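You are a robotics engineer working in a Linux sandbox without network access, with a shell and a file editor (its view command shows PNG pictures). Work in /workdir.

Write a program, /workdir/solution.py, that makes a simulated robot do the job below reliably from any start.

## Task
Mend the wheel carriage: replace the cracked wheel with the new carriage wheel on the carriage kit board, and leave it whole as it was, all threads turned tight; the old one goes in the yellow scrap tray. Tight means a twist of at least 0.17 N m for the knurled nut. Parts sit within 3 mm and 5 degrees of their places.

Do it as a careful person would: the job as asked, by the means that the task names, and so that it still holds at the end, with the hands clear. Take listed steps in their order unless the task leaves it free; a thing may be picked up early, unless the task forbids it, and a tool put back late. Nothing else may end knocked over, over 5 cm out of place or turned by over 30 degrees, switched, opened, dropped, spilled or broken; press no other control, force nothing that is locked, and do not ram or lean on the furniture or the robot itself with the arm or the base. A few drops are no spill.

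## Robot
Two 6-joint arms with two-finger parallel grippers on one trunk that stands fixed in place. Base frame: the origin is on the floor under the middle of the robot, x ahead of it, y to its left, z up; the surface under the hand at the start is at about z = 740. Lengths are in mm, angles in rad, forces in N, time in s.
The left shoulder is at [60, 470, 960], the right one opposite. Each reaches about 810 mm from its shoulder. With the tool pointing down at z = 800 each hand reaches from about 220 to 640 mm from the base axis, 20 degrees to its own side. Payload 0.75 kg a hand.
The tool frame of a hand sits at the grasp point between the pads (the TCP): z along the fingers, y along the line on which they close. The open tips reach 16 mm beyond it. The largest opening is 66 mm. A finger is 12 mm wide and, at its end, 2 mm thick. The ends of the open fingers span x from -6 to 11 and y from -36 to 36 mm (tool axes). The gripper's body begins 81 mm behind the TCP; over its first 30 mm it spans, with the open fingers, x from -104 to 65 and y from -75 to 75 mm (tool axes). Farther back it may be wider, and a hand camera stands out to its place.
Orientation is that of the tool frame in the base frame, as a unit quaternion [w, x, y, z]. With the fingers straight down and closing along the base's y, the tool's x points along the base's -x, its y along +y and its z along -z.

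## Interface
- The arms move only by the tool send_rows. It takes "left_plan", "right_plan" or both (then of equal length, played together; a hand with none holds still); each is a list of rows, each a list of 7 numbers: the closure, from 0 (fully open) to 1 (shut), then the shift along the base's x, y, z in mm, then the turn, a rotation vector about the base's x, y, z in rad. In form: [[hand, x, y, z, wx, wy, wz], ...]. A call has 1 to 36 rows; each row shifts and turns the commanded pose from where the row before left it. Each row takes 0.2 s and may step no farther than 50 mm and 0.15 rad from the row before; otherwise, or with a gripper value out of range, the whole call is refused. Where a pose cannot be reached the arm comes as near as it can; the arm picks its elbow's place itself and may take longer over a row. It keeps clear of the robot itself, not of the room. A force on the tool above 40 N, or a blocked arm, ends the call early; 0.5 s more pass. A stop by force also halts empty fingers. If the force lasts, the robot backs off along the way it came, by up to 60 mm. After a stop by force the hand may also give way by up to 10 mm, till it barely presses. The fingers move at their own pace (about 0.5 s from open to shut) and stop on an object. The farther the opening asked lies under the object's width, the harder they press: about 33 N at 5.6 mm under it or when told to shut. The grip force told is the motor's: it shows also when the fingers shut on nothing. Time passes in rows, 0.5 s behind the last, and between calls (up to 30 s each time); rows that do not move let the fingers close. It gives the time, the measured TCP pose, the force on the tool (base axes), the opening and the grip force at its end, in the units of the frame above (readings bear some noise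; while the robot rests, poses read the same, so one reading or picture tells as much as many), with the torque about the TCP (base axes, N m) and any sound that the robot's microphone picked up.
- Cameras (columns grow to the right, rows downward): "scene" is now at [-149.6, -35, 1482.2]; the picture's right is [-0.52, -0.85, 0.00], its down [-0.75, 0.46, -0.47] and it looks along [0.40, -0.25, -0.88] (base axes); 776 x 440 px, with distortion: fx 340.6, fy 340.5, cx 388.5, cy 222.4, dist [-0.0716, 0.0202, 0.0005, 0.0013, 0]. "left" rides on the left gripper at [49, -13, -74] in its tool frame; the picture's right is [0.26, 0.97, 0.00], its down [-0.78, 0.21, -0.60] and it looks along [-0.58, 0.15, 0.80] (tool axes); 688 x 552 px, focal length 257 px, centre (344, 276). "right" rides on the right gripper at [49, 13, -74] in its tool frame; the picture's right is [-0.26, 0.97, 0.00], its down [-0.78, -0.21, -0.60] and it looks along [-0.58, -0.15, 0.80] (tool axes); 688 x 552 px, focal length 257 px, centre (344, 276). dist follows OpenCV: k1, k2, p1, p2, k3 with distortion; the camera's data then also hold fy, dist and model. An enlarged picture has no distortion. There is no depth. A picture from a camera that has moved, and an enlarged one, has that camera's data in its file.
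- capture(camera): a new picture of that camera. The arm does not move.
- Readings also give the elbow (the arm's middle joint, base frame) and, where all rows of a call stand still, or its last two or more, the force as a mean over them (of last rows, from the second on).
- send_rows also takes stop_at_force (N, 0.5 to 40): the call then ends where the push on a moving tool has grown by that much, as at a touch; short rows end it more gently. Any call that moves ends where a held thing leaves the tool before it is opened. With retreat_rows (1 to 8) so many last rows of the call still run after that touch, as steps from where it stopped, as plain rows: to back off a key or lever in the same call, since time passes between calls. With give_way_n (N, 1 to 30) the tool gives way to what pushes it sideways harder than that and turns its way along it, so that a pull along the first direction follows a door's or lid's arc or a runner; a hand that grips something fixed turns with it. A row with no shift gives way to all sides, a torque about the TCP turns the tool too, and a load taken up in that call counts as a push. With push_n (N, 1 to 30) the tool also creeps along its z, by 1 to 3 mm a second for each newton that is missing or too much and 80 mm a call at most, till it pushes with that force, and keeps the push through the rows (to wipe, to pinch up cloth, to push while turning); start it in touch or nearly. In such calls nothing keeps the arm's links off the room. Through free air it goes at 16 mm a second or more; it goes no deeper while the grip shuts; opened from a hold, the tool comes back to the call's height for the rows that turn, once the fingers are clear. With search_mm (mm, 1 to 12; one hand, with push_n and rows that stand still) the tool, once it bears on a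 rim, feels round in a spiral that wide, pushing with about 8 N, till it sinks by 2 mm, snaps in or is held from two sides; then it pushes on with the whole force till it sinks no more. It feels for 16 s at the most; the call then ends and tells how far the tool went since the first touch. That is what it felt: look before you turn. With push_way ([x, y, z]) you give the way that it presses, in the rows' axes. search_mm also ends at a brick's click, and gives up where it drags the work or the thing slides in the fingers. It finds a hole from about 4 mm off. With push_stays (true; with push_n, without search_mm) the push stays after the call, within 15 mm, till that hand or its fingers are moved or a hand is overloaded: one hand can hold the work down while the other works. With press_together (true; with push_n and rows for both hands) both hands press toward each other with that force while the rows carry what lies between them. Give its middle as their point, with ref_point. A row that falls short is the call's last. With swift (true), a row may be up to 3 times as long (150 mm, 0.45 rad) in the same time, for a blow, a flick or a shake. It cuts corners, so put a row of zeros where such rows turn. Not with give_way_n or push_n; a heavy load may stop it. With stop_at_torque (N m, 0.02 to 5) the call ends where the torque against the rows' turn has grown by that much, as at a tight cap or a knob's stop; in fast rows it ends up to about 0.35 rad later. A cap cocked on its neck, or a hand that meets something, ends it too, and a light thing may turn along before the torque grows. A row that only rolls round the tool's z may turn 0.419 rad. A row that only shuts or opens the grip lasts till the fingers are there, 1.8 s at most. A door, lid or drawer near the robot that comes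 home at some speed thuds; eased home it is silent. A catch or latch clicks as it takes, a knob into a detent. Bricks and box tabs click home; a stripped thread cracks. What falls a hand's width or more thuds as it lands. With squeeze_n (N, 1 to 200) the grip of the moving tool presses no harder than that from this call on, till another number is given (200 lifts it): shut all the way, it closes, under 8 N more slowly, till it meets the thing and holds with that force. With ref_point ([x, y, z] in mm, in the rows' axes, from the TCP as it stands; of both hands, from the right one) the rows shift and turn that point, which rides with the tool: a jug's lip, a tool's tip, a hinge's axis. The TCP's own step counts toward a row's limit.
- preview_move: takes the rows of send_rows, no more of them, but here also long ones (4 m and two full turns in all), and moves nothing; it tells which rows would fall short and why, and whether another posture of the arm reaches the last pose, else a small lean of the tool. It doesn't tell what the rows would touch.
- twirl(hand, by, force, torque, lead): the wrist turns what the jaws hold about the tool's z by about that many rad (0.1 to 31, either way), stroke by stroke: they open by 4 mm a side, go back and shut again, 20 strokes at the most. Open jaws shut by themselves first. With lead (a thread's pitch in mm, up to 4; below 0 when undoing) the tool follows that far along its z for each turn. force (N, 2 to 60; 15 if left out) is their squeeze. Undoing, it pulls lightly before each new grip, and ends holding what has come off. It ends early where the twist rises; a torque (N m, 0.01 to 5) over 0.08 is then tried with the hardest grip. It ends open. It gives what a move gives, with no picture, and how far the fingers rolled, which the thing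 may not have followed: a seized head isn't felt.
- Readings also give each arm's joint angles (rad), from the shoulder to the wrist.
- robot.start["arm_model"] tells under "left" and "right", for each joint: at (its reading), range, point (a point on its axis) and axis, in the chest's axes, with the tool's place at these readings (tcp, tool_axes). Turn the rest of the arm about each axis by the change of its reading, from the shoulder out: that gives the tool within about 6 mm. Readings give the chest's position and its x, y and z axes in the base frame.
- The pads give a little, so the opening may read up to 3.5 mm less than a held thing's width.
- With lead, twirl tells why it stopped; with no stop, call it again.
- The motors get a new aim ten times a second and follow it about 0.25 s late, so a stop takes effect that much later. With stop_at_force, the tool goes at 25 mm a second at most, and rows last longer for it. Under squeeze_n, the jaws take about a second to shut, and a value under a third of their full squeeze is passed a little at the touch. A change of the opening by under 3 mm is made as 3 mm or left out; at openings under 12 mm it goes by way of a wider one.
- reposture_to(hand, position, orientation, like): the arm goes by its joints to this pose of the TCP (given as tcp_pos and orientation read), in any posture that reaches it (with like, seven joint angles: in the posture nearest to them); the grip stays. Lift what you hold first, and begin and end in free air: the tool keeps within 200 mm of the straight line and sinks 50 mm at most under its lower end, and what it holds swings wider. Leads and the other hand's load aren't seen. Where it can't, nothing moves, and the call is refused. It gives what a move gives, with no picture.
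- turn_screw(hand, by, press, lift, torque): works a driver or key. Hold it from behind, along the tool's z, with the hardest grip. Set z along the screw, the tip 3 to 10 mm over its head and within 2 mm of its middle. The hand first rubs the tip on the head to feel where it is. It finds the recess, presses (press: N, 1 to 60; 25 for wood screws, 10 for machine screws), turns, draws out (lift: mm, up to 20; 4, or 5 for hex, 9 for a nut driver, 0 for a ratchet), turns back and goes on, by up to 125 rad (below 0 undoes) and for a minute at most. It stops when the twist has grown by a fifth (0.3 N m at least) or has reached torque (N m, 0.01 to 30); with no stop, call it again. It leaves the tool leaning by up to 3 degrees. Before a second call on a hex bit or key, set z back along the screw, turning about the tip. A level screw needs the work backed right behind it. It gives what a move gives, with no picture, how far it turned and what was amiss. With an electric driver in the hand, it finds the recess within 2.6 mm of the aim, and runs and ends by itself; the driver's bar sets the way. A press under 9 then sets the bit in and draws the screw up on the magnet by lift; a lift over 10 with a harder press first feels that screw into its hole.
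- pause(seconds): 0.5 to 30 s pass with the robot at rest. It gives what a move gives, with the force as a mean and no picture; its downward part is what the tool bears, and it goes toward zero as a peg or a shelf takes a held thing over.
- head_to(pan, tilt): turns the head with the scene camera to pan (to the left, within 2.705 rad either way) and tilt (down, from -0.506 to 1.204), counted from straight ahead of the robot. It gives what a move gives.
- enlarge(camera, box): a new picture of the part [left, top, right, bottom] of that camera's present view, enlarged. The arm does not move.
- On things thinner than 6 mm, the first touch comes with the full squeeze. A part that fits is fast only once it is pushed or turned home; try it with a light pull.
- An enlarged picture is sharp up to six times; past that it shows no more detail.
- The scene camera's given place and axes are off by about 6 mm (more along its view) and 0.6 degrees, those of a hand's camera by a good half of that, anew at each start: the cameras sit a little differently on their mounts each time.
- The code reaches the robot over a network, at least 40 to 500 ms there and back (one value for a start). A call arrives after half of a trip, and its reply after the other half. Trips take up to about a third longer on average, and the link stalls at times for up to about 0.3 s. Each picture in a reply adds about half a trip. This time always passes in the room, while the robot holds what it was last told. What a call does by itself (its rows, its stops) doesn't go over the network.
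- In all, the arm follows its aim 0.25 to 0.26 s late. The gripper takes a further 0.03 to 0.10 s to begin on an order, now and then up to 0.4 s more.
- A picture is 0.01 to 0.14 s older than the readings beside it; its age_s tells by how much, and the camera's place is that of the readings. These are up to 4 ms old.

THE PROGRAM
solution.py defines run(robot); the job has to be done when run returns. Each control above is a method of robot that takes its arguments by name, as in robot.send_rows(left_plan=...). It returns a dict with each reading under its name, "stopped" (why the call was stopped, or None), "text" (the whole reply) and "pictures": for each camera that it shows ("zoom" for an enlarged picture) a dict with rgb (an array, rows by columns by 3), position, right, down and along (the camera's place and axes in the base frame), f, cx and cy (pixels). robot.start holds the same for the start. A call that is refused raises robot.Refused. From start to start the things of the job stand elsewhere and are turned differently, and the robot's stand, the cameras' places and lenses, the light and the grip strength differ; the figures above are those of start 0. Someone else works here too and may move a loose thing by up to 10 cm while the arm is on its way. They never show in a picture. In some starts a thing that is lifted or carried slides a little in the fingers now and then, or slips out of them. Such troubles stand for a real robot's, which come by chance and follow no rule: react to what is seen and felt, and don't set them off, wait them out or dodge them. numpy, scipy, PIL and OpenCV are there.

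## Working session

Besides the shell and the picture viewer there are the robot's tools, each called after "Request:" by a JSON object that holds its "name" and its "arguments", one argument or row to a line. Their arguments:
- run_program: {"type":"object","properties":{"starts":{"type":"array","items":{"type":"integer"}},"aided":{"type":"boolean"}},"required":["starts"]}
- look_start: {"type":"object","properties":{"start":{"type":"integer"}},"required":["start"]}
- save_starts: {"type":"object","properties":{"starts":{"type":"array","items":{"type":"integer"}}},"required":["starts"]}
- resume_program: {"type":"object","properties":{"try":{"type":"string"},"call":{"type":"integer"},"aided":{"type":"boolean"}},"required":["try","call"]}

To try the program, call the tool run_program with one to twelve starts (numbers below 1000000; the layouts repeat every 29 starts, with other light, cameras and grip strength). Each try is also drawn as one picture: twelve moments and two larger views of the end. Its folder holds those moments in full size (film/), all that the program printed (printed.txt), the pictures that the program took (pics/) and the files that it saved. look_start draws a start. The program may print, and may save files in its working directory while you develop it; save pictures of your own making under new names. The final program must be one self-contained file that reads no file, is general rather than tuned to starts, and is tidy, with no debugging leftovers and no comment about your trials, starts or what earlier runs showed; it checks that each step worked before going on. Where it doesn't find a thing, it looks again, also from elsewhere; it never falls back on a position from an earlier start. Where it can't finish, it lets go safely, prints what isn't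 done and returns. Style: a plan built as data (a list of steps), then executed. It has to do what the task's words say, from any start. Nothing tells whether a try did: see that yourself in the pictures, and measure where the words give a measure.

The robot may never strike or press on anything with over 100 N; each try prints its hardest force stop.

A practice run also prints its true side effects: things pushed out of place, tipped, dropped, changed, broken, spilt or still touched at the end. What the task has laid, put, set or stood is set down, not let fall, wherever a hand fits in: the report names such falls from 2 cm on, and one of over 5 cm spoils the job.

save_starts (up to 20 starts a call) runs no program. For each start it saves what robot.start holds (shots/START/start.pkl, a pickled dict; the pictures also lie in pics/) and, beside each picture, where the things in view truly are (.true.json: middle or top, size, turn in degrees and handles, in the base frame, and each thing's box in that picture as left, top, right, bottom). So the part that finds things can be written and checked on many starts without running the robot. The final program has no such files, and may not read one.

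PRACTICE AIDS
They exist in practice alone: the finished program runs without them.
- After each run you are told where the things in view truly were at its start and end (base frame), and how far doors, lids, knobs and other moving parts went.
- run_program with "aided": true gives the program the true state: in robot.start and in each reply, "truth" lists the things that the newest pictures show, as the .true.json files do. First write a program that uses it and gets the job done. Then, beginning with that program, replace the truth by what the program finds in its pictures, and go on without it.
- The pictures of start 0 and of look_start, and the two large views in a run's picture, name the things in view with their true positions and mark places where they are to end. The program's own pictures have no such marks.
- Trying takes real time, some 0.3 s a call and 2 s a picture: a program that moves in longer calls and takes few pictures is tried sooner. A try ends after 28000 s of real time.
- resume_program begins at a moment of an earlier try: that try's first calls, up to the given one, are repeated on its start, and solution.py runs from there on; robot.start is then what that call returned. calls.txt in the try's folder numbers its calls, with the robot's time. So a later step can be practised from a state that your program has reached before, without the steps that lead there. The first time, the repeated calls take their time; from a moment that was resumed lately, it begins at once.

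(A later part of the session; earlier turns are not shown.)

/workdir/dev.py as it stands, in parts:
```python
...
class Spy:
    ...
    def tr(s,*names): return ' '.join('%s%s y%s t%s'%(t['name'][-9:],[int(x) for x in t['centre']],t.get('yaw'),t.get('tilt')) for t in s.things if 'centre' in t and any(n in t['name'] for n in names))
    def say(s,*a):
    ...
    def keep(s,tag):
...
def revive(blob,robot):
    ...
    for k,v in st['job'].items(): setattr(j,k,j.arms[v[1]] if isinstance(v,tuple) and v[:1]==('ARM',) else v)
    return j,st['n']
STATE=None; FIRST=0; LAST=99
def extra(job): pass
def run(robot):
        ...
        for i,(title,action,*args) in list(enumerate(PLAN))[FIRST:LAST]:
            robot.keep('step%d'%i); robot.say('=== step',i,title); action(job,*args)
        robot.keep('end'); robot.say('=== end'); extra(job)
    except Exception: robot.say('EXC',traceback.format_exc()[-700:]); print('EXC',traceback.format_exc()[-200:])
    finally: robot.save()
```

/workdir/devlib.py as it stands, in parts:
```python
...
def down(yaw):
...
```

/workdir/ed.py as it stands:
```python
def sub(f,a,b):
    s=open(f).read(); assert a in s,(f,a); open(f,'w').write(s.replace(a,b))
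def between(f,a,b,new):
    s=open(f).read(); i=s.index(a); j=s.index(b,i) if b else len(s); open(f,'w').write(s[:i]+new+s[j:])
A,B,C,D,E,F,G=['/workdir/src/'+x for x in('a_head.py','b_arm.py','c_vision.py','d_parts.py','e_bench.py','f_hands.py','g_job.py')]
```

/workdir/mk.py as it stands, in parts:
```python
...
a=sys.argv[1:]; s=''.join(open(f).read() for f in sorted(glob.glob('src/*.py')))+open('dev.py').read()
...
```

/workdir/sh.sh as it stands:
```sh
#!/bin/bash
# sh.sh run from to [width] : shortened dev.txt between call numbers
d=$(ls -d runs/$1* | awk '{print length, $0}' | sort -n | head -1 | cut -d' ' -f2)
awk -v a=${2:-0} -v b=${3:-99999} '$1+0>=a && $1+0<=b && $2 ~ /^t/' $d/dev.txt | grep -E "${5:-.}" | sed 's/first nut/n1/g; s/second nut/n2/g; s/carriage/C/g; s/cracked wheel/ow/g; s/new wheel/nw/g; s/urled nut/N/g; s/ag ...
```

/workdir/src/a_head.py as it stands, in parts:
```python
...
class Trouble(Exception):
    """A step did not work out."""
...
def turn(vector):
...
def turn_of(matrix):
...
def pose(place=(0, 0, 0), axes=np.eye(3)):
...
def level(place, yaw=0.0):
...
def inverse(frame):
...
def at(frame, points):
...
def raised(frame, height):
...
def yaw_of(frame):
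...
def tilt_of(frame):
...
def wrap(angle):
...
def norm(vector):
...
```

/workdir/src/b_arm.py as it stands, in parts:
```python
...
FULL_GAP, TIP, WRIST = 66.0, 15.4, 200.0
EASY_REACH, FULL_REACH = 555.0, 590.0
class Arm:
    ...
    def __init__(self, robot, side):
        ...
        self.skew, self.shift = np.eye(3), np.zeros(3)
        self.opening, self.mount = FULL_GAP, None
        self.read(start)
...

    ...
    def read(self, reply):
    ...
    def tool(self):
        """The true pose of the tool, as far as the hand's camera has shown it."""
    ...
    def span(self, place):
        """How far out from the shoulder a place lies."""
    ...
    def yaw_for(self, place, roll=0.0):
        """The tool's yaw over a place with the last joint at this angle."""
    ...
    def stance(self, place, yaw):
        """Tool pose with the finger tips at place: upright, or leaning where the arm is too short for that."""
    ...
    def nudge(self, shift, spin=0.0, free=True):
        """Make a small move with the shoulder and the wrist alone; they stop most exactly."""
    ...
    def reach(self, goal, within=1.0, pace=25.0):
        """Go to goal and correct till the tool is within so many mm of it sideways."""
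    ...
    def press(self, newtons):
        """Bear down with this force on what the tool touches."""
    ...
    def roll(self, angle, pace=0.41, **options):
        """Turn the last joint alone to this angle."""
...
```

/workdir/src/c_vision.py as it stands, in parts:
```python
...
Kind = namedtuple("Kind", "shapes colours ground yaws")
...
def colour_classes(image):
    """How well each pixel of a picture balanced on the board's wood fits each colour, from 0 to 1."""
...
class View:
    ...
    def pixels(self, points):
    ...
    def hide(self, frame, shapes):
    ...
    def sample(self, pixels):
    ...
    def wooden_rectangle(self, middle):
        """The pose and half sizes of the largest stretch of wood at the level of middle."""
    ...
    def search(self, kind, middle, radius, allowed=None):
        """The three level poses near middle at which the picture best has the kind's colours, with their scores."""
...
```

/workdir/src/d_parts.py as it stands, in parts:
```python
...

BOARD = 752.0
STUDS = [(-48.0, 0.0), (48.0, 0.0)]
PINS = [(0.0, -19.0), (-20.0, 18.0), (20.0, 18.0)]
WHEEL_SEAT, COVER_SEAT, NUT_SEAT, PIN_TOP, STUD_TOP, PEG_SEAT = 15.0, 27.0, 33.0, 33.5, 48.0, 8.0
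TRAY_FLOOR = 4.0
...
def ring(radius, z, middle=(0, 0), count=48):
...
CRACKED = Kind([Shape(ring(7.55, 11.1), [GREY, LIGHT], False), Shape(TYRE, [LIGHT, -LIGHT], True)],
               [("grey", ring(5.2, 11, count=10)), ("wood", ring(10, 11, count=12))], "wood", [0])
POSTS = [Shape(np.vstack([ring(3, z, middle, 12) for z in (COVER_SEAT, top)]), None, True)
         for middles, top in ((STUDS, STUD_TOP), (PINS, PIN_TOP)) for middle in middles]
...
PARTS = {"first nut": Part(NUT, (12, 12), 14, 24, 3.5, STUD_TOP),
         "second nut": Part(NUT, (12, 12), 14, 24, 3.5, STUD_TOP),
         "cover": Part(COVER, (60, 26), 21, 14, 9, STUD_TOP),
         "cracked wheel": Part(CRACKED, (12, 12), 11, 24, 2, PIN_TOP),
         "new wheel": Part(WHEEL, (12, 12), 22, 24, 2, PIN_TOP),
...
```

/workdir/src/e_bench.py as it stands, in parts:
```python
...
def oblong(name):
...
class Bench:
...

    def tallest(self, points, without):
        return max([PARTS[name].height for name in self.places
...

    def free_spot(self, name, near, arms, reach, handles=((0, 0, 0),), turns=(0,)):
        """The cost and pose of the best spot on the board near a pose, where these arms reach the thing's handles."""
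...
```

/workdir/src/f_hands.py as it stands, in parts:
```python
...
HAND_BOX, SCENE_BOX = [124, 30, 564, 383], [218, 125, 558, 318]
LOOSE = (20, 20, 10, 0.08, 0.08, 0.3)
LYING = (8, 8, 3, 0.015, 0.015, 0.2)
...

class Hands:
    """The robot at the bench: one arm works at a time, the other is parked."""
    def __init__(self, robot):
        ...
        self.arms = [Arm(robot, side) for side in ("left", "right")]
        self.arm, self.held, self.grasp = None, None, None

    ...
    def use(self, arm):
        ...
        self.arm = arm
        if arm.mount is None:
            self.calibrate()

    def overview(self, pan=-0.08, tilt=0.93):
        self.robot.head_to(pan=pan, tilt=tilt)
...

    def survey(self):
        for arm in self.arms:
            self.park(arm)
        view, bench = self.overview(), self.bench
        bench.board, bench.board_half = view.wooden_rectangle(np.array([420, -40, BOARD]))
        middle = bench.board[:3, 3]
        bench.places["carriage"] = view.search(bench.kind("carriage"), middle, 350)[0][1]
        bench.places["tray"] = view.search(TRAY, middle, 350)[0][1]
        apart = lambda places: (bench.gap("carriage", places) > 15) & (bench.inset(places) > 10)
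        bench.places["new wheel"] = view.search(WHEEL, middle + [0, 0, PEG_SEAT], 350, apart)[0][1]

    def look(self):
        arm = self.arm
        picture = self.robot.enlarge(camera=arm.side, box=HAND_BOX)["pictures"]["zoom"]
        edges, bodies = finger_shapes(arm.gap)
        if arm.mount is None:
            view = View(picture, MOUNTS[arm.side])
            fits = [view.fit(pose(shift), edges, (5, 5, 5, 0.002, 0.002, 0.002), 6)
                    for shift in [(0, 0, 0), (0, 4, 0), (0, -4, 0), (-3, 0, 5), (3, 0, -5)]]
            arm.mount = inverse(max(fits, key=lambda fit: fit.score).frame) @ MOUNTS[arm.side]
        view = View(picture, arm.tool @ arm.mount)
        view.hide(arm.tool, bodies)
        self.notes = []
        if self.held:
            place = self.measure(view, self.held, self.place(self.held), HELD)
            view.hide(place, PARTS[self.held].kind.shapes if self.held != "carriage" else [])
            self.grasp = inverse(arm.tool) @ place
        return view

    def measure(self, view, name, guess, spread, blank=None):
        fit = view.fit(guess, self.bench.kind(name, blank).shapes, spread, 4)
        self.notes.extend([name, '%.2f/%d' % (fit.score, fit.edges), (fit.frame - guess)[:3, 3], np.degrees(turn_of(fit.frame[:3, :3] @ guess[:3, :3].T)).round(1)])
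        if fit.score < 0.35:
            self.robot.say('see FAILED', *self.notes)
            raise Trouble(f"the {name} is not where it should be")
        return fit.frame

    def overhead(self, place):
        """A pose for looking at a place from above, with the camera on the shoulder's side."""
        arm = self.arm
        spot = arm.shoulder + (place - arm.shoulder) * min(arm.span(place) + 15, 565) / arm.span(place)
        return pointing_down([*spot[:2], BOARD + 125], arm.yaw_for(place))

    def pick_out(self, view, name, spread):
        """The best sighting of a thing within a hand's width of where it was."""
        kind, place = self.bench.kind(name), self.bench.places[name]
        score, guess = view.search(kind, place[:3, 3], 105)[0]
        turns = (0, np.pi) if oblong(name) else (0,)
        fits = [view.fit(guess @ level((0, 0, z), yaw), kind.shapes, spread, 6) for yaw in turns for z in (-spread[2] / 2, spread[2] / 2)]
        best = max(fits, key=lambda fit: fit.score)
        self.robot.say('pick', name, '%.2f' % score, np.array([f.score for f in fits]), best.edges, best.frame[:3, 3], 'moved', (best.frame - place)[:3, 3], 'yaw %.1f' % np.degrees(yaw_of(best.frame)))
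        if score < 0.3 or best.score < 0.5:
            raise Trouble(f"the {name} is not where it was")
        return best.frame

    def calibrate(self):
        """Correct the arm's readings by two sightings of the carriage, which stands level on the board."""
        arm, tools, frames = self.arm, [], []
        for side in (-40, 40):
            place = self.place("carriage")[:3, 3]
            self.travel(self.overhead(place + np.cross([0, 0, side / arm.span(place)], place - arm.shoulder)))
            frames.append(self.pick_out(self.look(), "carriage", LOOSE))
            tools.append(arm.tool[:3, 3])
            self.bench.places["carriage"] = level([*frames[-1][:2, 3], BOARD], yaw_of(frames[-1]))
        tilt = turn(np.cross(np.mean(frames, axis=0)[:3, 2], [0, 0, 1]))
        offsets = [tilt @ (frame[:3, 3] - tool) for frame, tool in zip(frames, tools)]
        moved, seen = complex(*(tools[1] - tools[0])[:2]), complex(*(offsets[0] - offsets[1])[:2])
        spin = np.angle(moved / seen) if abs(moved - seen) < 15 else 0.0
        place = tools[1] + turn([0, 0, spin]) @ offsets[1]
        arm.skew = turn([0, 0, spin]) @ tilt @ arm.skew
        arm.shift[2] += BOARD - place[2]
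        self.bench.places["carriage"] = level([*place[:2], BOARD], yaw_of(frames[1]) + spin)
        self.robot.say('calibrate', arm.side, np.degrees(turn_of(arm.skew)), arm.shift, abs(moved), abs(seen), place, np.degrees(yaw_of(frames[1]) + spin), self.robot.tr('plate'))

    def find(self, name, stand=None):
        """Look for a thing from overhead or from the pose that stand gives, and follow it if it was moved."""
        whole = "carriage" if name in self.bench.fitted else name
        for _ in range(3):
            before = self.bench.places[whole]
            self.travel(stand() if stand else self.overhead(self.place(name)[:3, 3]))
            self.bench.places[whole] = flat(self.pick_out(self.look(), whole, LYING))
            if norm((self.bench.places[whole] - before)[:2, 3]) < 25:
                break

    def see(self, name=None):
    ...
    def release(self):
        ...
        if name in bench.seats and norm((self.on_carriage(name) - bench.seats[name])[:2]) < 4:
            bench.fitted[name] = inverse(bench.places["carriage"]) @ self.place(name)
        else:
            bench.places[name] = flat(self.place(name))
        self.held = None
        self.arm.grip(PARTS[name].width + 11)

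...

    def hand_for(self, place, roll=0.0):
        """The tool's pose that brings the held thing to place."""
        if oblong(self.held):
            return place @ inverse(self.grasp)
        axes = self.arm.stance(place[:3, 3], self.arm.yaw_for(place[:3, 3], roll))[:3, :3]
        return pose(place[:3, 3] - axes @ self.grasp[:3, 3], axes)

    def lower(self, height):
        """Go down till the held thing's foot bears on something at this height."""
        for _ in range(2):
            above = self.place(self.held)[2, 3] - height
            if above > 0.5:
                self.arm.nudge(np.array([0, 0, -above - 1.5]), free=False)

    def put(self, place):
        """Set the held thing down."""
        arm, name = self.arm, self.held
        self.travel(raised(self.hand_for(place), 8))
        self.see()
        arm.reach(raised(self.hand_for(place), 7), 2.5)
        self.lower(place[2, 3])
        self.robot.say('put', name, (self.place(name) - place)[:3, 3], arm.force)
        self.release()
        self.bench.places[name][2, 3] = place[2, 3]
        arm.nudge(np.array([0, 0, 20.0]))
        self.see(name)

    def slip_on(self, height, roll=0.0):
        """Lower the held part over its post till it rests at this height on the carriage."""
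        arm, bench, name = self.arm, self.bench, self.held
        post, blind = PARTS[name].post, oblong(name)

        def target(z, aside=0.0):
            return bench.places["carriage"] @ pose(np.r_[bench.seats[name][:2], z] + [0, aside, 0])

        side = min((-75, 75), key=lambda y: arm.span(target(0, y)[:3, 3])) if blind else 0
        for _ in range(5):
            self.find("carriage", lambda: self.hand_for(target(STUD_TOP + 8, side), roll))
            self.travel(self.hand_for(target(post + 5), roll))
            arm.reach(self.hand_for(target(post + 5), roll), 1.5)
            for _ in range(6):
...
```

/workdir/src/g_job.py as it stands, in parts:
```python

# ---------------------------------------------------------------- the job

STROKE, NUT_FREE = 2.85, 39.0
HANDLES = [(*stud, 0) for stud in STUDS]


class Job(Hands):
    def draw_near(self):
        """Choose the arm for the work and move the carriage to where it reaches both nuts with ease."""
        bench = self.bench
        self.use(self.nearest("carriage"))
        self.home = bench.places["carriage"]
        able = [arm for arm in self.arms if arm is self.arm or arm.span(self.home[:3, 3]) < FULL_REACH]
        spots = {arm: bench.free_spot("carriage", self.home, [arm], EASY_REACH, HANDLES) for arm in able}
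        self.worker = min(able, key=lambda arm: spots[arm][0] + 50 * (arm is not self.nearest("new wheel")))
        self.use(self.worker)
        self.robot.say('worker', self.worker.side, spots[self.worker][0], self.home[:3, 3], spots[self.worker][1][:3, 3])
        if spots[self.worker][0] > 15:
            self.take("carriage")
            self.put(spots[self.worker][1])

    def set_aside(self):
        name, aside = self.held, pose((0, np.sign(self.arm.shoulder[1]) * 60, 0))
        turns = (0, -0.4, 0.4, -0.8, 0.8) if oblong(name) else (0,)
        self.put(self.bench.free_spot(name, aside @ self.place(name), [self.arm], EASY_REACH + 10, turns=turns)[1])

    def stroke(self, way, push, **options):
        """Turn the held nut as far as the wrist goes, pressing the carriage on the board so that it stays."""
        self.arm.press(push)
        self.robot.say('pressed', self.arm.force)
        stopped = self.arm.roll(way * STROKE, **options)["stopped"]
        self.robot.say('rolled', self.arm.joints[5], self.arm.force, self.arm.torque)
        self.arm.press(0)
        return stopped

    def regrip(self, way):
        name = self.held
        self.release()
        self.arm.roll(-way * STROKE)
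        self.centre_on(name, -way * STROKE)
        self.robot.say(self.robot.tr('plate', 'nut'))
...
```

```bash
cd /workdir; cp -r src src_021; python3 - <<'E'
from ed import *
sub(D,'BOARD = 752.0','BOARD, TABLE = 752.0, 740.0')
between(E,'    def tallest(','    def free_spot(','''    def apart(self, name, points):
        """Whether points are clear of the other things, so that this one could lie there."""
        others = [other for other in self.places if other != name and {name, other} != {"cracked wheel", "tray"}]
        return np.all([self.inset(points) > -150] + [self.gap(other, points) > 6 for other in others], axis=0)

    def ground(self, name, point):
        """The height at which a thing would lie at a point."""
        if name == "cracked wheel" and self.gap("tray", point) < 0:
            return BOARD + TRAY_FLOOR
        return BOARD if self.inset(point) > -5 else TABLE

    def tallest(self, points, without):
        return max([PARTS[name].height for name in self.places
                    if name != without and self.gap(name, points).min() < 18], default=0)

''')
between(F,'    def survey(','    def look(','''    def survey(self):
        """Park the arms and see from the head where the loose things are."""
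        for arm in self.arms:
            self.park(arm)
        bench = self.bench
        for pan, tilt in HEAD_POSES:
            view = self.overview(pan, tilt)
            if "carriage" not in bench.places:
                bench.board, bench.board_half = view.wooden_rectangle(np.array([420, -40, BOARD]))
            missing = [name for name in reversed(PARTS) if name not in bench.fitted and not self.spot(view, name)]
            if not missing:
                return
        if set(missing) - set(bench.places):
            raise Trouble(f"the {missing[0]} is not in sight")

    def spot(self, view, name):
        """Find a thing in the head's picture; a better measured pose that agrees with it is kept."""
        bench, known = self.bench, self.bench.places.get(name)
        height = known[2, 3] if known is not None else BOARD + PEG_SEAT * (name == "new wheel")
        found = view.search(bench.kind(name), np.r_[bench.board[:2, 3], height], 380, lambda at: bench.apart(name, at))
        away = lambda place: 0 if known is None else norm((place - known)[:2, 3])
        score, place = max(found, key=lambda sight: sight[0] / (1 + away(sight[1]) / 300))
        self.robot.say('spot', name, [('%.2f' % s, p[:2, 3].round()) for s, p in found], '%.0f' % away(place))
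        if score > 0.25 and (known is None or away(place) > 22):
            bench.places[name] = place
        return score > 0.25

''')
sub(F,'LOOSE = (20','HEAD_POSES = [(-0.08, 0.93), (-0.25, 0.98), (0.1, 0.98)]\nLOOSE = (20')
sub(F,'def overview(self, pan=-0.08, tilt=0.93):','def overview(self, pan, tilt):')
between(F,'        if self.held:\n            place = self.measure','    def overhead(','''        if self.held:
            fit = self.fit(view, self.held, self.place(self.held), HELD)
            if arm.gap < 5:
                raise Trouble(f"the {self.held} has slipped out of the fingers")
            if fit.score > 0.35:
                self.grasp = inverse(arm.tool) @ fit.frame
            self.askew = fit.score <= 0.35
            view.hide(self.place(self.held), PARTS[self.held].kind.shapes if self.held != "carriage" else [])
        return view

    def fit(self, view, name, guess, spread, blank=None):
        shapes = self.bench.kind(name, blank).shapes
        fit = view.fit(guess, shapes, spread, 4)
        if fit.score < 0.6:
            fit = max(fit, view.fit(guess, shapes, 2 * np.array(spread), 9), key=merit)
        self.notes.extend([name, '%.2f/%d' % (fit.score, fit.edges), (fit.frame - guess)[:3, 3], np.degrees(turn_of(fit.frame[:3, :3] @ guess[:3, :3].T)).round(1)])
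        return fit

    def measure(self, view, name, guess, spread, blank=None):
        fit = self.fit(view, name, guess, spread, blank)
        if fit.score < 0.35:
            self.robot.say('see FAILED', *self.notes)
            raise Trouble(f"the {name} is not where it should be")
        return fit.frame

''')
sub(F,'class Hands:','''def merit(sighting):
    return sighting.score * sighting.edges


class Hands:''')
sub(F,'self.arm, self.held, self.grasp = None, None, None','self.arm, self.held, self.grasp, self.askew = None, None, None, False')
between(F,'    def pick_out(','    def find(','''    def pick_out(self, view, name, spread):
        """The best sighting of a thing within a hand's width of where it was."""
        bench, kind, place = self.bench, self.bench.kind(name), self.bench.places[name]
        guesses = [flat(place)]
        score, guess = view.search(kind, place[:3, 3], 105, lambda at: bench.apart(name, at))[0]
        if score > 0.3:
            guesses += [raised(guess, z) for z in (-spread[2] / 2, spread[2] / 2)]
            drop, eye = bench.ground(name, guess[:3, 3]) - guess[2, 3], guess[:3, 3] - view.frame[:3, 3]
            guesses += [pose(eye * drop / eye[2]) @ guess] * int(abs(drop) > 3)
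        turns = (0, np.pi) if oblong(name) else (0,)
        fits = [view.fit(guess @ level((0, 0, 0), yaw), kind.shapes, spread, 6) for guess in guesses for yaw in turns]
        best = max(fits, key=merit)
        self.robot.say('pick', name, '%.2f' % score, np.array([f.score for f in fits]), best.edges, best.frame[:3, 3], 'moved', (best.frame - place)[:3, 3], 'yaw %.1f' % np.degrees(yaw_of(best.frame)))
        if best.score < 0.5 or best.edges < 30:
            raise Trouble(f"the {name} is not where it was")
        return best.frame

    def calibrate(self):
        """Correct the arm's readings by two sightings of a thing that stands level on the board."""
        arm, bench, tools, frames = self.arm, self.bench, [], []
        name = min(("carriage", "tray"), key=lambda name: max(arm.span(self.place(name)[:3, 3]), 650))
        for side in (-40, 40):
            place = self.place(name)[:3, 3]
            self.travel(self.overhead(place + np.cross([0, 0, side / arm.span(place)], place - arm.shoulder)))
            frames.append(self.pick_out(self.look(), name, LOOSE))
            tools.append(arm.tool[:3, 3])
            bench.places[name] = level([*frames[-1][:2, 3], BOARD], yaw_of(frames[-1]))
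        tilt = turn(np.cross(np.mean(frames, axis=0)[:3, 2], [0, 0, 1]))
        offsets = [tilt @ (frame[:3, 3] - tool) for frame, tool in zip(frames, tools)]
        moved, seen = complex(*(tools[1] - tools[0])[:2]), complex(*(offsets[0] - offsets[1])[:2])
        spin = np.angle(moved / seen) if abs(moved - seen) < 15 else 0.0
        place = tools[1] + turn([0, 0, spin]) @ offsets[1]
        arm.skew = turn([0, 0, spin]) @ tilt @ arm.skew
        arm.shift[2] += BOARD - place[2]
        arm.calibrated = True
        bench.places[name] = level([*place[:2], BOARD], yaw_of(frames[1]) + spin)
        self.robot.say('calibrate', arm.side, name, np.degrees(turn_of(arm.skew)), arm.shift, abs(moved), abs(seen), place, np.degrees(yaw_of(frames[1]) + spin), self.robot.tr('plate'))

''')
sub(F,'        if arm.mount is None:\n            self.calibrate()','        if not arm.calibrated:\n            self.calibrate()')
sub(B,'self.opening, self.mount = FULL_GAP, None','self.opening, self.mount, self.calibrated = FULL_GAP, None, False')
sub(F,'''            self.bench.places[whole] = flat(self.pick_out(self.look(), whole, LYING))
            if norm((self.bench.places[whole] - before)[:2, 3]) < 25:
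                break
''','''            view = self.look()
            self.bench.places[whole] = flat(self.pick_out(view, whole, LYING))
            if norm((self.bench.places[whole] - before)[:2, 3]) < 25:
                break
        return view
''')
between(F,'    def hand_for(',None,'''    def hand_for(self, place, roll=0.0):
        """The tool's pose that brings the held thing to place."""
        arm = self.arm
        if oblong(self.held):
            return place @ inverse(self.grasp)
        axes = arm.stance(place[:3, 3], arm.yaw_for(place[:3, 3], roll))[:3, :3]
        if tilt_of(self.grasp) > 0.08 and arm.span(place[:3, 3]) < FULL_REACH:
            axes = turn(np.cross(axes @ self.grasp[:3, 2], [0, 0, 1])) @ axes
        return pose(place[:3, 3] - axes @ self.grasp[:3, 3], axes)

    def lower(self, height):
        """Go down till the held thing's foot bears on something at this height."""
        for _ in range(5):
            above = self.place(self.held)[2, 3] - height
            if above > 0.5:
                self.arm.nudge(np.array([0, 0, -min(above + 1.5, 10)]), free=False)
            if above - (self.place(self.held)[2, 3] - height) < 1:
                break

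    def put(self, place):
        """Set the held thing down."""
        arm, name = self.arm, self.held
        self.travel(raised(self.hand_for(place), 8))
        self.see()
        arm.reach(raised(self.hand_for(place), 7), 2.5)
        self.lower(place[2, 3])
        self.robot.say('put', name, (self.place(name) - place)[:3, 3], arm.force)
        self.release()
        self.bench.places[name][2, 3] = place[2, 3]
        arm.nudge(np.array([0, 0, 20.0]))

    def start_on(self, roll):
        """Bring the held part over its post and feel it onto the tip; tell whether it has gone on."""
        arm, bench, name = self.arm, self.bench, self.held
        post, hiding = PARTS[name].post, oblong(name)

        def target(z, aside=0.0):
            return bench.places["carriage"] @ pose(np.r_[bench.seats[name][:2], z] + [0, aside, 0])

        sightings = []
        for aside in (-35, 35) if hiding else (0,):
            self.find("carriage", lambda: self.hand_for(target(STUD_TOP + 8, aside), roll))
            sightings.append(bench.places["carriage"])
        if norm((sightings[0] - sightings[-1])[:3, 3]) < 5:
            bench.places["carriage"] = flat(np.mean(sightings, axis=0))
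        self.travel(self.hand_for(target(post + 5), roll))
        arm.reach(self.hand_for(target(post + 5), roll), 1.5)
        for _ in range(10):
            self.see(None if hiding else "carriage")
            if self.askew:
                raise Trouble(f"the {name} sits askew in the fingers")
            miss, above = (target(post + 3) - self.place(name))[:3, 3], self.on_carriage(name)[2] - post
            spin = wrap(yaw_of(target(0)) - yaw_of(self.place(name))) * hiding
            self.robot.say('miss', miss, '%.2f' % np.degrees(spin), 'above %.1f' % above, 'tilt %.1f' % np.degrees(tilt_of(self.place(name))))
            if above < -2.5:
                return True
            if above > 0 and norm(miss[:2]) + 48 * abs(spin) > 1.0:
                arm.nudge(miss, spin, free=False)
                continue
            if above > 1:
                arm.nudge(np.r_[miss[:2], -above], spin, free=False)
            arm.press(5)
        return False

    def slip_on(self, height, roll=0.0):
        """Lower the held part over its post till it rests at this height on the carriage."""
        name = self.held
        for _ in range(3):
            if self.start_on(roll):
                self.lower(self.bench.places["carriage"][2, 3] + height)
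                self.arm.press(4)
                self.arm.press(0)
                self.robot.say('lowered', self.on_carriage(name), self.arm.force)
                self.see("carriage")
                if abs(self.on_carriage(name)[2] - height) < 2.5:
                    return
            self.lift()
        raise Trouble(f"the {name} does not go on")
''')
open(G,'w').write('''

# ---------------------------------------------------------------- the job

STROKE, NUT_FREE, TIGHT, ROLL_DRAG = 2.85, 39.0, 0.19, 0.07
HANDLES = [(*stud, 0) for stud in STUDS]


class Job(Hands):
    """The steps of the job; each may be begun again from wherever it broke off."""

    home = worker = None

    def draw_near(self):
        """Choose the arm for the work and move the carriage to where it reaches both nuts with ease."""
        bench = self.bench
        self.use(self.worker or self.nearest("carriage"))
        self.find("carriage")
        place = bench.places["carriage"]
        able = [arm for arm in self.arms if arm is self.arm or arm.span(place[:3, 3]) < FULL_REACH]
        spots = {arm: bench.free_spot("carriage", place, [arm], EASY_REACH, HANDLES) for arm in able}
        if self.worker is None:
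            self.home = place
            self.worker = min(able, key=lambda arm: spots[arm][0] + 50 * (arm is not self.nearest("new wheel")))
        self.use(self.worker)
        self.robot.say('worker', self.worker.side, spots[self.worker][0], self.home[:3, 3], spots[self.worker][1][:3, 3])
        if spots[self.worker][0] > 15:
            self.take("carriage")
            self.put(spots[self.worker][1])
            self.see("carriage")

    def set_aside(self):
        name, aside = self.held, pose((0, np.sign(self.arm.shoulder[1]) * 60, 0))
        turns = (0, -0.4, 0.4, -0.8, 0.8) if oblong(name) else (0,)
        self.put(self.bench.free_spot(name, aside @ self.place(name), [self.arm], EASY_REACH + 10, turns=turns)[1])
        self.see(name)

    def wrench(self, way):
        """Turn the held nut a little and slowly, and tell the twist that it bears at the end."""
        arm = self.arm
        arm.press(6)
        self.robot.say('pressed', arm.force)
        arm.roll(arm.aim[5] + way * 0.45, 0.06)
        self.robot.say('wrenched', arm.joints[5], arm.force, arm.torque)
        return way * arm.torque[2] - ROLL_DRAG

    def stroke(self, way):
        """Turn the held nut as far as the wrist goes, pressing the carriage on the board; tell whether it stuck."""
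        self.arm.press(3)
        stopped = self.arm.roll(way * STROKE, stop_at_torque=0.12)["stopped"]
        self.robot.say('rolled', self.arm.joints[5], self.arm.force, self.arm.torque)
        if self.arm.gap < 5:
            raise Trouble("the fingers have slid off the nut")
        return bool(stopped)

    def regrip(self, way):
        name = self.held
        self.arm.press(0)
        self.release()
        self.arm.roll(-way * STROKE)
        self.centre_on(name, -way * STROKE)
        self.robot.say(self.robot.tr('plate', 'nut'))

    def comes_off(self, name):
        """Pull lightly on the held nut, and tell whether it has left its thread."""
        arm = self.arm
        arm.press(0)
        start = arm.tool[2, 3]
        for _ in range(3):
            if arm.tool[2, 3] < start + 5:
                arm.nudge(np.array([0, 0, 7.0]), free=False)
        self.see("carriage")
        if self.on_carriage(name)[2] > NUT_FREE + 2.5:
            return True
        self.lower(self.place(name)[2, 3] + start - arm.tool[2, 3])
        return False

    def take_off_nut(self, name):
        self.use(self.worker)
        if name not in self.bench.fitted:
            return self.find(name)
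        self.close_in(name, STROKE)
        stuck = True
        for stroke in range(16):
            height = self.on_carriage(name)[2]
            self.pinch(name)
            if height > NUT_SEAT + 2.5 or not stuck or self.wrench(-1) < 0.1:
                stuck = self.stroke(-1)
            if (height > NUT_FREE - 0.9 or stroke >= 6) and self.comes_off(name):
                self.lift()
                return self.set_aside()
            self.regrip(-1)
        raise Trouble(f"the {name} does not come off")

    def take_off_cover(self):
        self.use(self.worker)
        if "cover" not in self.bench.fitted:
            return self.find("cover")
        self.take("cover")
        self.set_aside()

    def single_out_wheel(self):
        """Tell the cracked wheel from the sound ones by its pale, chipped tyre."""
        bench = self.bench
        self.use(self.worker)
        view = self.find("carriage")
        tyres = [at(bench.places["carriage"], ring(10.3, WHEEL_SEAT + 11, pin)) for pin in PINS]
        darkness = colour_classes(view.sample(view.pixels(tyres)))["dark"].mean(axis=1)
        self.robot.say('dark', darkness)
        if np.diff(np.sort(darkness))[0] < 0.2:
            raise Trouble("no wheel looks cracked")
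        bench.seats["cracked wheel"] = bench.seats["new wheel"] = (*PINS[np.argmin(darkness)], WHEEL_SEAT)
        bench.fitted["cracked wheel"] = pose(bench.seats["cracked wheel"])

    def pass_to(self, arm):
        """Get the held wheel into that arm's fingers, by way of the board."""
        name = self.held
        if arm is not self.arm:
            self.put(self.bench.free_spot(name, self.place(name), self.arms, FULL_REACH - 8)[1])
            self.use(arm)
            self.take(name)

    def arm_for(self, name, reach):
        return self.worker if self.worker.span(self.place(name)[:3, 3]) < reach else self.nearest(name)

    def scrapped(self):
        return "cracked wheel" in self.bench.places and self.bench.gap("tray", self.place("cracked wheel")[:3, 3]) < -5

    def scrap_wheel(self):
        name, bench = "cracked wheel", self.bench

        def floor():
            tray = bench.places["tray"][:3, 3]
            return pose(tray + (self.arm.shoulder - tray) * [1, 1, 0] * 8 / self.arm.span(tray) + [0, 0, TRAY_FLOOR])

        if not self.scrapped():
            self.use(self.arm_for(name, FULL_REACH))
            self.take(name)
            self.pass_to(self.arm_for("tray", FULL_REACH + 70))
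            self.find("tray", lambda: self.hand_for(raised(floor(), 36)))
            self.put(floor())
        view = self.find("tray")
        score, place = view.search(IN_TRAY, floor()[:3, 3], 55, lambda at: bench.gap("tray", at) < -8)[0]
        self.robot.say('in tray', score, (place - bench.places[name])[:3, 3])
        if score < 0.3:
            raise Trouble("the cracked wheel is not in the tray")

    def fit_part(self, name, height):
        if name not in self.bench.fitted:
            self.use(self.arm_for(name, FULL_REACH))
            self.take(name)
            self.pass_to(self.worker)
            self.slip_on(height)
            self.release()
            self.arm.nudge(np.array([0, 0, 22.0]))
        else:
            self.use(self.worker)
            self.find(name)
        self.see(name)

    def put_on_nut(self, name):
        self.use(self.worker)
        if name in self.bench.fitted:
            self.close_in(name, -STROKE)
            self.pinch(name)
        else:
            self.take(name)
            self.slip_on(NUT_FREE, -STROKE)
        for _ in range(14):
            stuck = self.stroke(1)
            self.regrip(1)
            if stuck and self.on_carriage(name)[2] < NUT_SEAT + 2:
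                return
            self.pinch(name)
        raise Trouble(f"the {name} does not run down")

    def tighten(self, name):
        """Turn a nut till the fingers slip on it, and make sure of the twist by feeling it twice."""
        self.use(self.worker)
        if norm((self.arm.tool - self.grip_pose(name))[:3, 3]) > 5:
            self.close_in(name, -STROKE)
        twists = []
        while sum(twist > TIGHT for twist in twists) < 2:
            if len(twists) == 6:
                raise Trouble(f"the {name} bears only {max(twists):.2f} N m")
            self.pinch(name)
            twists.append(self.wrench(1))
            self.regrip(1)
        self.robot.say('twists', np.array(twists))

    def put_back(self):
        """Stand the carriage where it stood."""
        bench = self.bench
        self.use(self.worker)
        self.find("carriage")
        moved = inverse(self.home) @ bench.places["carriage"]
        if norm(moved[:2, 3]) > 12 or abs(yaw_of(moved)) > 0.15:
            self.take("carriage")
            self.put(self.home)
            self.see("carriage")

    def check_and_leave(self):
        self.use(self.worker)
        self.find("carriage")
        for name in NUTS:
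            self.see(name)
        self.park(self.arm)

    def let_go(self):
        """Free the hand of what it holds."""
        name, arm = self.held, self.arm
        seated = name in self.bench.seats and norm((self.on_carriage(name) - self.bench.seats[name])[:2]) < 3
        if arm.gap < 5 or seated and self.on_carriage(name)[2] < PARTS[name].post - 5:
            self.release()
            if name in self.bench.places:
                self.bench.places[name][2, 3] = BOARD
        else:
            self.lift()
            self.set_aside()

    def recover(self):
        if self.held:
            self.let_go()
        self.survey()


PLAN = [("survey the board", Job.survey),
        ("bring the carriage within reach", Job.draw_near),
        ("take off the first nut", Job.take_off_nut, "first nut"),
        ("take off the second nut", Job.take_off_nut, "second nut"),
        ("take off the cover", Job.take_off_cover),
        ("single out the cracked wheel", Job.single_out_wheel),
        ("put the cracked wheel in the scrap tray", Job.scrap_wheel),
        ("fit the new wheel", Job.fit_part, "new wheel", WHEEL_SEAT),
        ("put the cover back", Job.fit_part, "cover", COVER_SEAT),
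        ("put the first nut back", Job.put_on_nut, "first nut"),
        ("tighten the first nut", Job.tighten, "first nut"),
        ("put the second nut back", Job.put_on_nut, "second nut"),
        ("tighten the second nut", Job.tighten, "second nut"),
        ("stand the carriage where it stood", Job.put_back),
        ("look the work over and take the hands away", Job.check_and_leave)]
''')
sub(D,'POSTS = [','IN_TRAY = Kind(CRACKED.shapes, [("not yellow", ring(5.2, 11, count=10))], "yellow", [0])\nPOSTS = [')
sub(F,'''            bench.fitted[name] = inverse(bench.places["carriage"]) @ self.place(name)
''','''            bench.fitted[name] = pose((*bench.seats[name][:2], self.on_carriage(name)[2]))
''')
sub(F,'''        self.held = None
        self.arm.grip''','''        if name == "cover" and name in bench.fitted:
            bench.fitted[name] = pose(bench.seats[name])
        self.held = None
        self.arm.grip''')
E
python3 - <<'E'
import re
s=open('/workdir/dev.py').read()
s=s.replace("    return j,st['n']","    for a in j.arms: a.__dict__.setdefault('calibrated',a.mount is not None)\n    j.__dict__.setdefault('askew',False)\n    return j,st['n']")
s=s.replace("""            robot.keep('step%d'%i); robot.say('=== step',i,title); action(job,*args)
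""","""            robot.keep('step%d'%i); robot.say('=== step',i,title)
            for attempt in range(TRIES):
                try:
                    if attempt: job.recover()
                    action(job,*args); break
                except (Trouble,robot.Refused) as e:
                    robot.say('TROUBLE',e); print(robot.n,'TROUBLE',title,e); robot.keep('trouble%d'%robot.n)
            else: return
""").replace("STATE=None;","TRIES=2; STATE=None;")
open('/workdir/dev.py','w').write(s)
E
python3 mk.py 021_start0 step7 8
```

```text
runs/021_start0 resume at call 248
```

Request:
{"name": "resume_program", "arguments": {
  "try": "021_start0",
  "call": 248,
  "aided": true
}}

```text
start 0: the program ran to its end; ended at 1261 s after 442 calls; force stops 0; side effects: none; picture: runs/023_start0/film.png
truly, at the start (base frame, mm): carriage plate middle [438.0, -22.0, 776.0], turned -51.0 degrees; carriage wheel middle [378.0, -207.0, 766.0], turned -88.0 degrees; carriage cover middle [438.0, -22.0, 789.0], turned -51.0 degrees; knurled nut middle [408.0, 16.0, 792.0], turned -51.0 degrees; knurled nut middle [468.0, -59.0, 792.0], turned -51.0 degrees; cracked wheel middle [423.0, -34.0, 772.0], turned -51.0 degrees; yellow scrap tray top [368.0, -298.0, 756.0], turned -124.0 degrees; scrap tray middle [368.0, -298.0, 765.0], turned -124.0 degrees; carriage kit board middle [412.0, -65.0, 752.0], turned -88.0 degrees
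truly, at the end (base frame, mm): carriage plate middle [442.0, -17.0, 776.0], turned -51.0 degrees; carriage wheel middle [427.0, -29.0, 773.0], turned -73.0 degrees; carriage cover middle [442.0, -17.0, 789.0], turned -51.0 degrees; knurled nut middle [412.0, 20.0, 792.0], turned 42.0 degrees; knurled nut middle [472.0, -54.0, 792.0], turned 23.0 degrees; cracked wheel middle [359.0, -302.0, 761.0], turned -73.0 degrees; yellow scrap tray top [368.0, -298.0, 756.0], turned -124.0 degrees; carriage kit board middle [412.0, -65.0, 752.0], turned -88.0 degrees; scrap tray middle [368.0, -298.0, 765.0], turned -124.0 degrees; leaflet middle [725.0, 0.0, 873.0], turned -90.0 degrees
586 TROUBLE put the second nut back the carriage is not where it should be
683 TROUBLE look the work over and take the hands away the first nut is not where it should be
690 TROUBLE look the work over and take the hands away the first nut is not where it should be
```

```bash
cd /workdir; ./sh.sh 023_start0 260 460 190 'pick|miss|lowered|rolled|wrench|twist|step|TXT|pressed|P\[|plate' | cut -c1-150
```

```text
264 pick C 0.41 [0.99 0.49 0.35 0.1 0.27 0.29] 181 [407.17 -52.67 752.03] moved [0.11 0.56 0.45] yaw -51.2
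267 pick C 0.37 [0.82 0.36 0.38 0.82 0.38 0.81] 114 [407.57 -51.6 752.16] moved [0.4 1.08 0.13] yaw -51.5
271 miss [0.67 0.33 -1.81] -0.10 above 4.8 tilt 0.1
274 miss [0.69 1.15 7.87] -0.15 above -4.9 tilt 0.4
278 lowered [0.42 -1.4 27.24] [-1.9 -1.6 -2.1]
282 === step 9 put the n1 back
284 pick n1 1.00 [1. 0.98 0.98] 60 [343.23 -103.56 753.96] moved [1.15 0.22 1.19] yaw 107.2
296 pick C 0.41 [0.96 0.91 0.91 0.96 0.91 0.96] 305 [407.38 -53.85 752.69] moved [0.31 -0.65 0.47] yaw -51.2
300 miss [0.97 0.99 -2.33] 0.00 above 5.3 tilt 0.1
302 miss [-0.22 0.05 -1.8] 0.00 above 4.8 tilt 0.4
305 miss [1.11 0.79 6.64] 0.00 above -3.6 tilt 0.4
309 lowered [-48.59 -1.22 38.07] [1.5 2.5 -2.2]
312 rolled 2.83655734962599 [-1.4 -2.4 2.9] [0.15 0.08 0.11]
317 P[405, -53, 776] y-50.0 t0 N[374, -16, 797] y88.0 t0 N[451, -158, 759] y-109.0 t0
320 rolled 2.8341023071482865 [-1.4 -3.8 1.8] [0.08 0.06 0.1]
326 P[404, -53, 776] y-50.0 t0 N[373, -16, 796] y123.0 t0 N[451, -158, 759] y-109.0 t0
329 rolled 2.8248668707371487 [-3.6 -4.9 3.9] [-0.06 -0.28 0.06]
334 P[404, -53, 776] y-50.0 t0 N[373, -17, 795] y150.0 t0 N[451, -158, 759] y-109.0 t0
337 rolled 2.8281945804602864 [-3.3 -6. 1.9] [0.12 -0.13 0.1]
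342 P[404, -54, 776] y-50.0 t0 N[373, -17, 794] y-175.0 t0 N[451, -158, 759] y-109.0 t0
345 rolled 2.822738988938492 [-4.2 -5.2 2.1] [0.08 -0.17 0.07]
350 P[404, -54, 776] y-50.0 t0 N[373, -17, 793] y-141.0 t0 N[451, -158, 759] y-109.0 t0
353 rolled 2.8370305017359763 [-0.5 -0.7 4.2] [-0.01 0.26 0.03]
357 P[403, -54, 776] y-49.0 t0 N[372, -17, 792] y-104.0 t0 N[451, -158, 759] y-109.0 t0
360 TXT send_rows stopped in row 11 (right hand): the torque grew by the amount asked; the commanded pose is now the measured one
360 rolled 0.8514619802688451 [3.2 4.7 3.2] [0.03 0.05 -0.14]
370 P[400, -57, 776] y-53.0 t0 N[371, -18, 792] y59.0 t0 N[451, -158, 759] y-109.0 t0
370 === step 10 tighten the n1
373 pick C 0.91 [0.99 0.72 0.72 0.99 0.72 0.99] 434 [400.42 -59.18 751.85] moved [-0.2 0.31 -0.6] yaw -53.3
397 pressed [2.3 4. 10.]
398 wrenched -2.5428172133058733 [-1.8 -3. 7.7] [0.03 -0.1 0.31]
404 P[399, -57, 776] y-52.0 t0 N[370, -19, 792] y46.0 t0 N[451, -158, 759] y-109.0 t0
406 pressed [1.1 -0.3 10.4]
407 wrenched -2.537968910273692 [-2.1 -3.6 8.8] [0.01 -0.18 0.28]
412 P[398, -58, 776] y-51.0 t0 N[368, -21, 792] y42.0 t0 N[451, -158, 759] y-109.0 t0
412 twists [0.24 0.21]
412 === step 11 put the n2 back
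415 pick n2 1.00 [1. 1. 0.98] 61 [450.88 -160.59 753.34] moved [-0.23 -0.56 0.98] yaw 113.5
437 pick C 0.34 [0.94 0.89 0.89 0.94 0.89 0.94] 299 [399.1 -59.57 751.35] moved [-0.79 -1. -0.73] yaw -51.6
446 miss [0. 4.05 -4.] 0.00 above 7.0 tilt 1.5
448 miss [-0.05 2.17 -0.36] 0.00 above 3.4 tilt 1.7
450 miss [0.37 2.5 -1.19] 0.00 above 4.2 tilt 1.5
452 miss [0.44 3.12 -1.83] 0.00 above 4.8 tilt 1.0
454 miss [2.05 3.04 -0.43] 0.00 above 3.5 tilt 0.8
456 miss [-1.29 1.77 -4.02] 0.00 above 7.0 tilt 1.3
458 miss [-0.49 2.87 0.61] 0.00 above 2.4 tilt 0.7
460 miss [0.68 2.18 -1.23] 0.00 above 4.2 tilt 0.3
```

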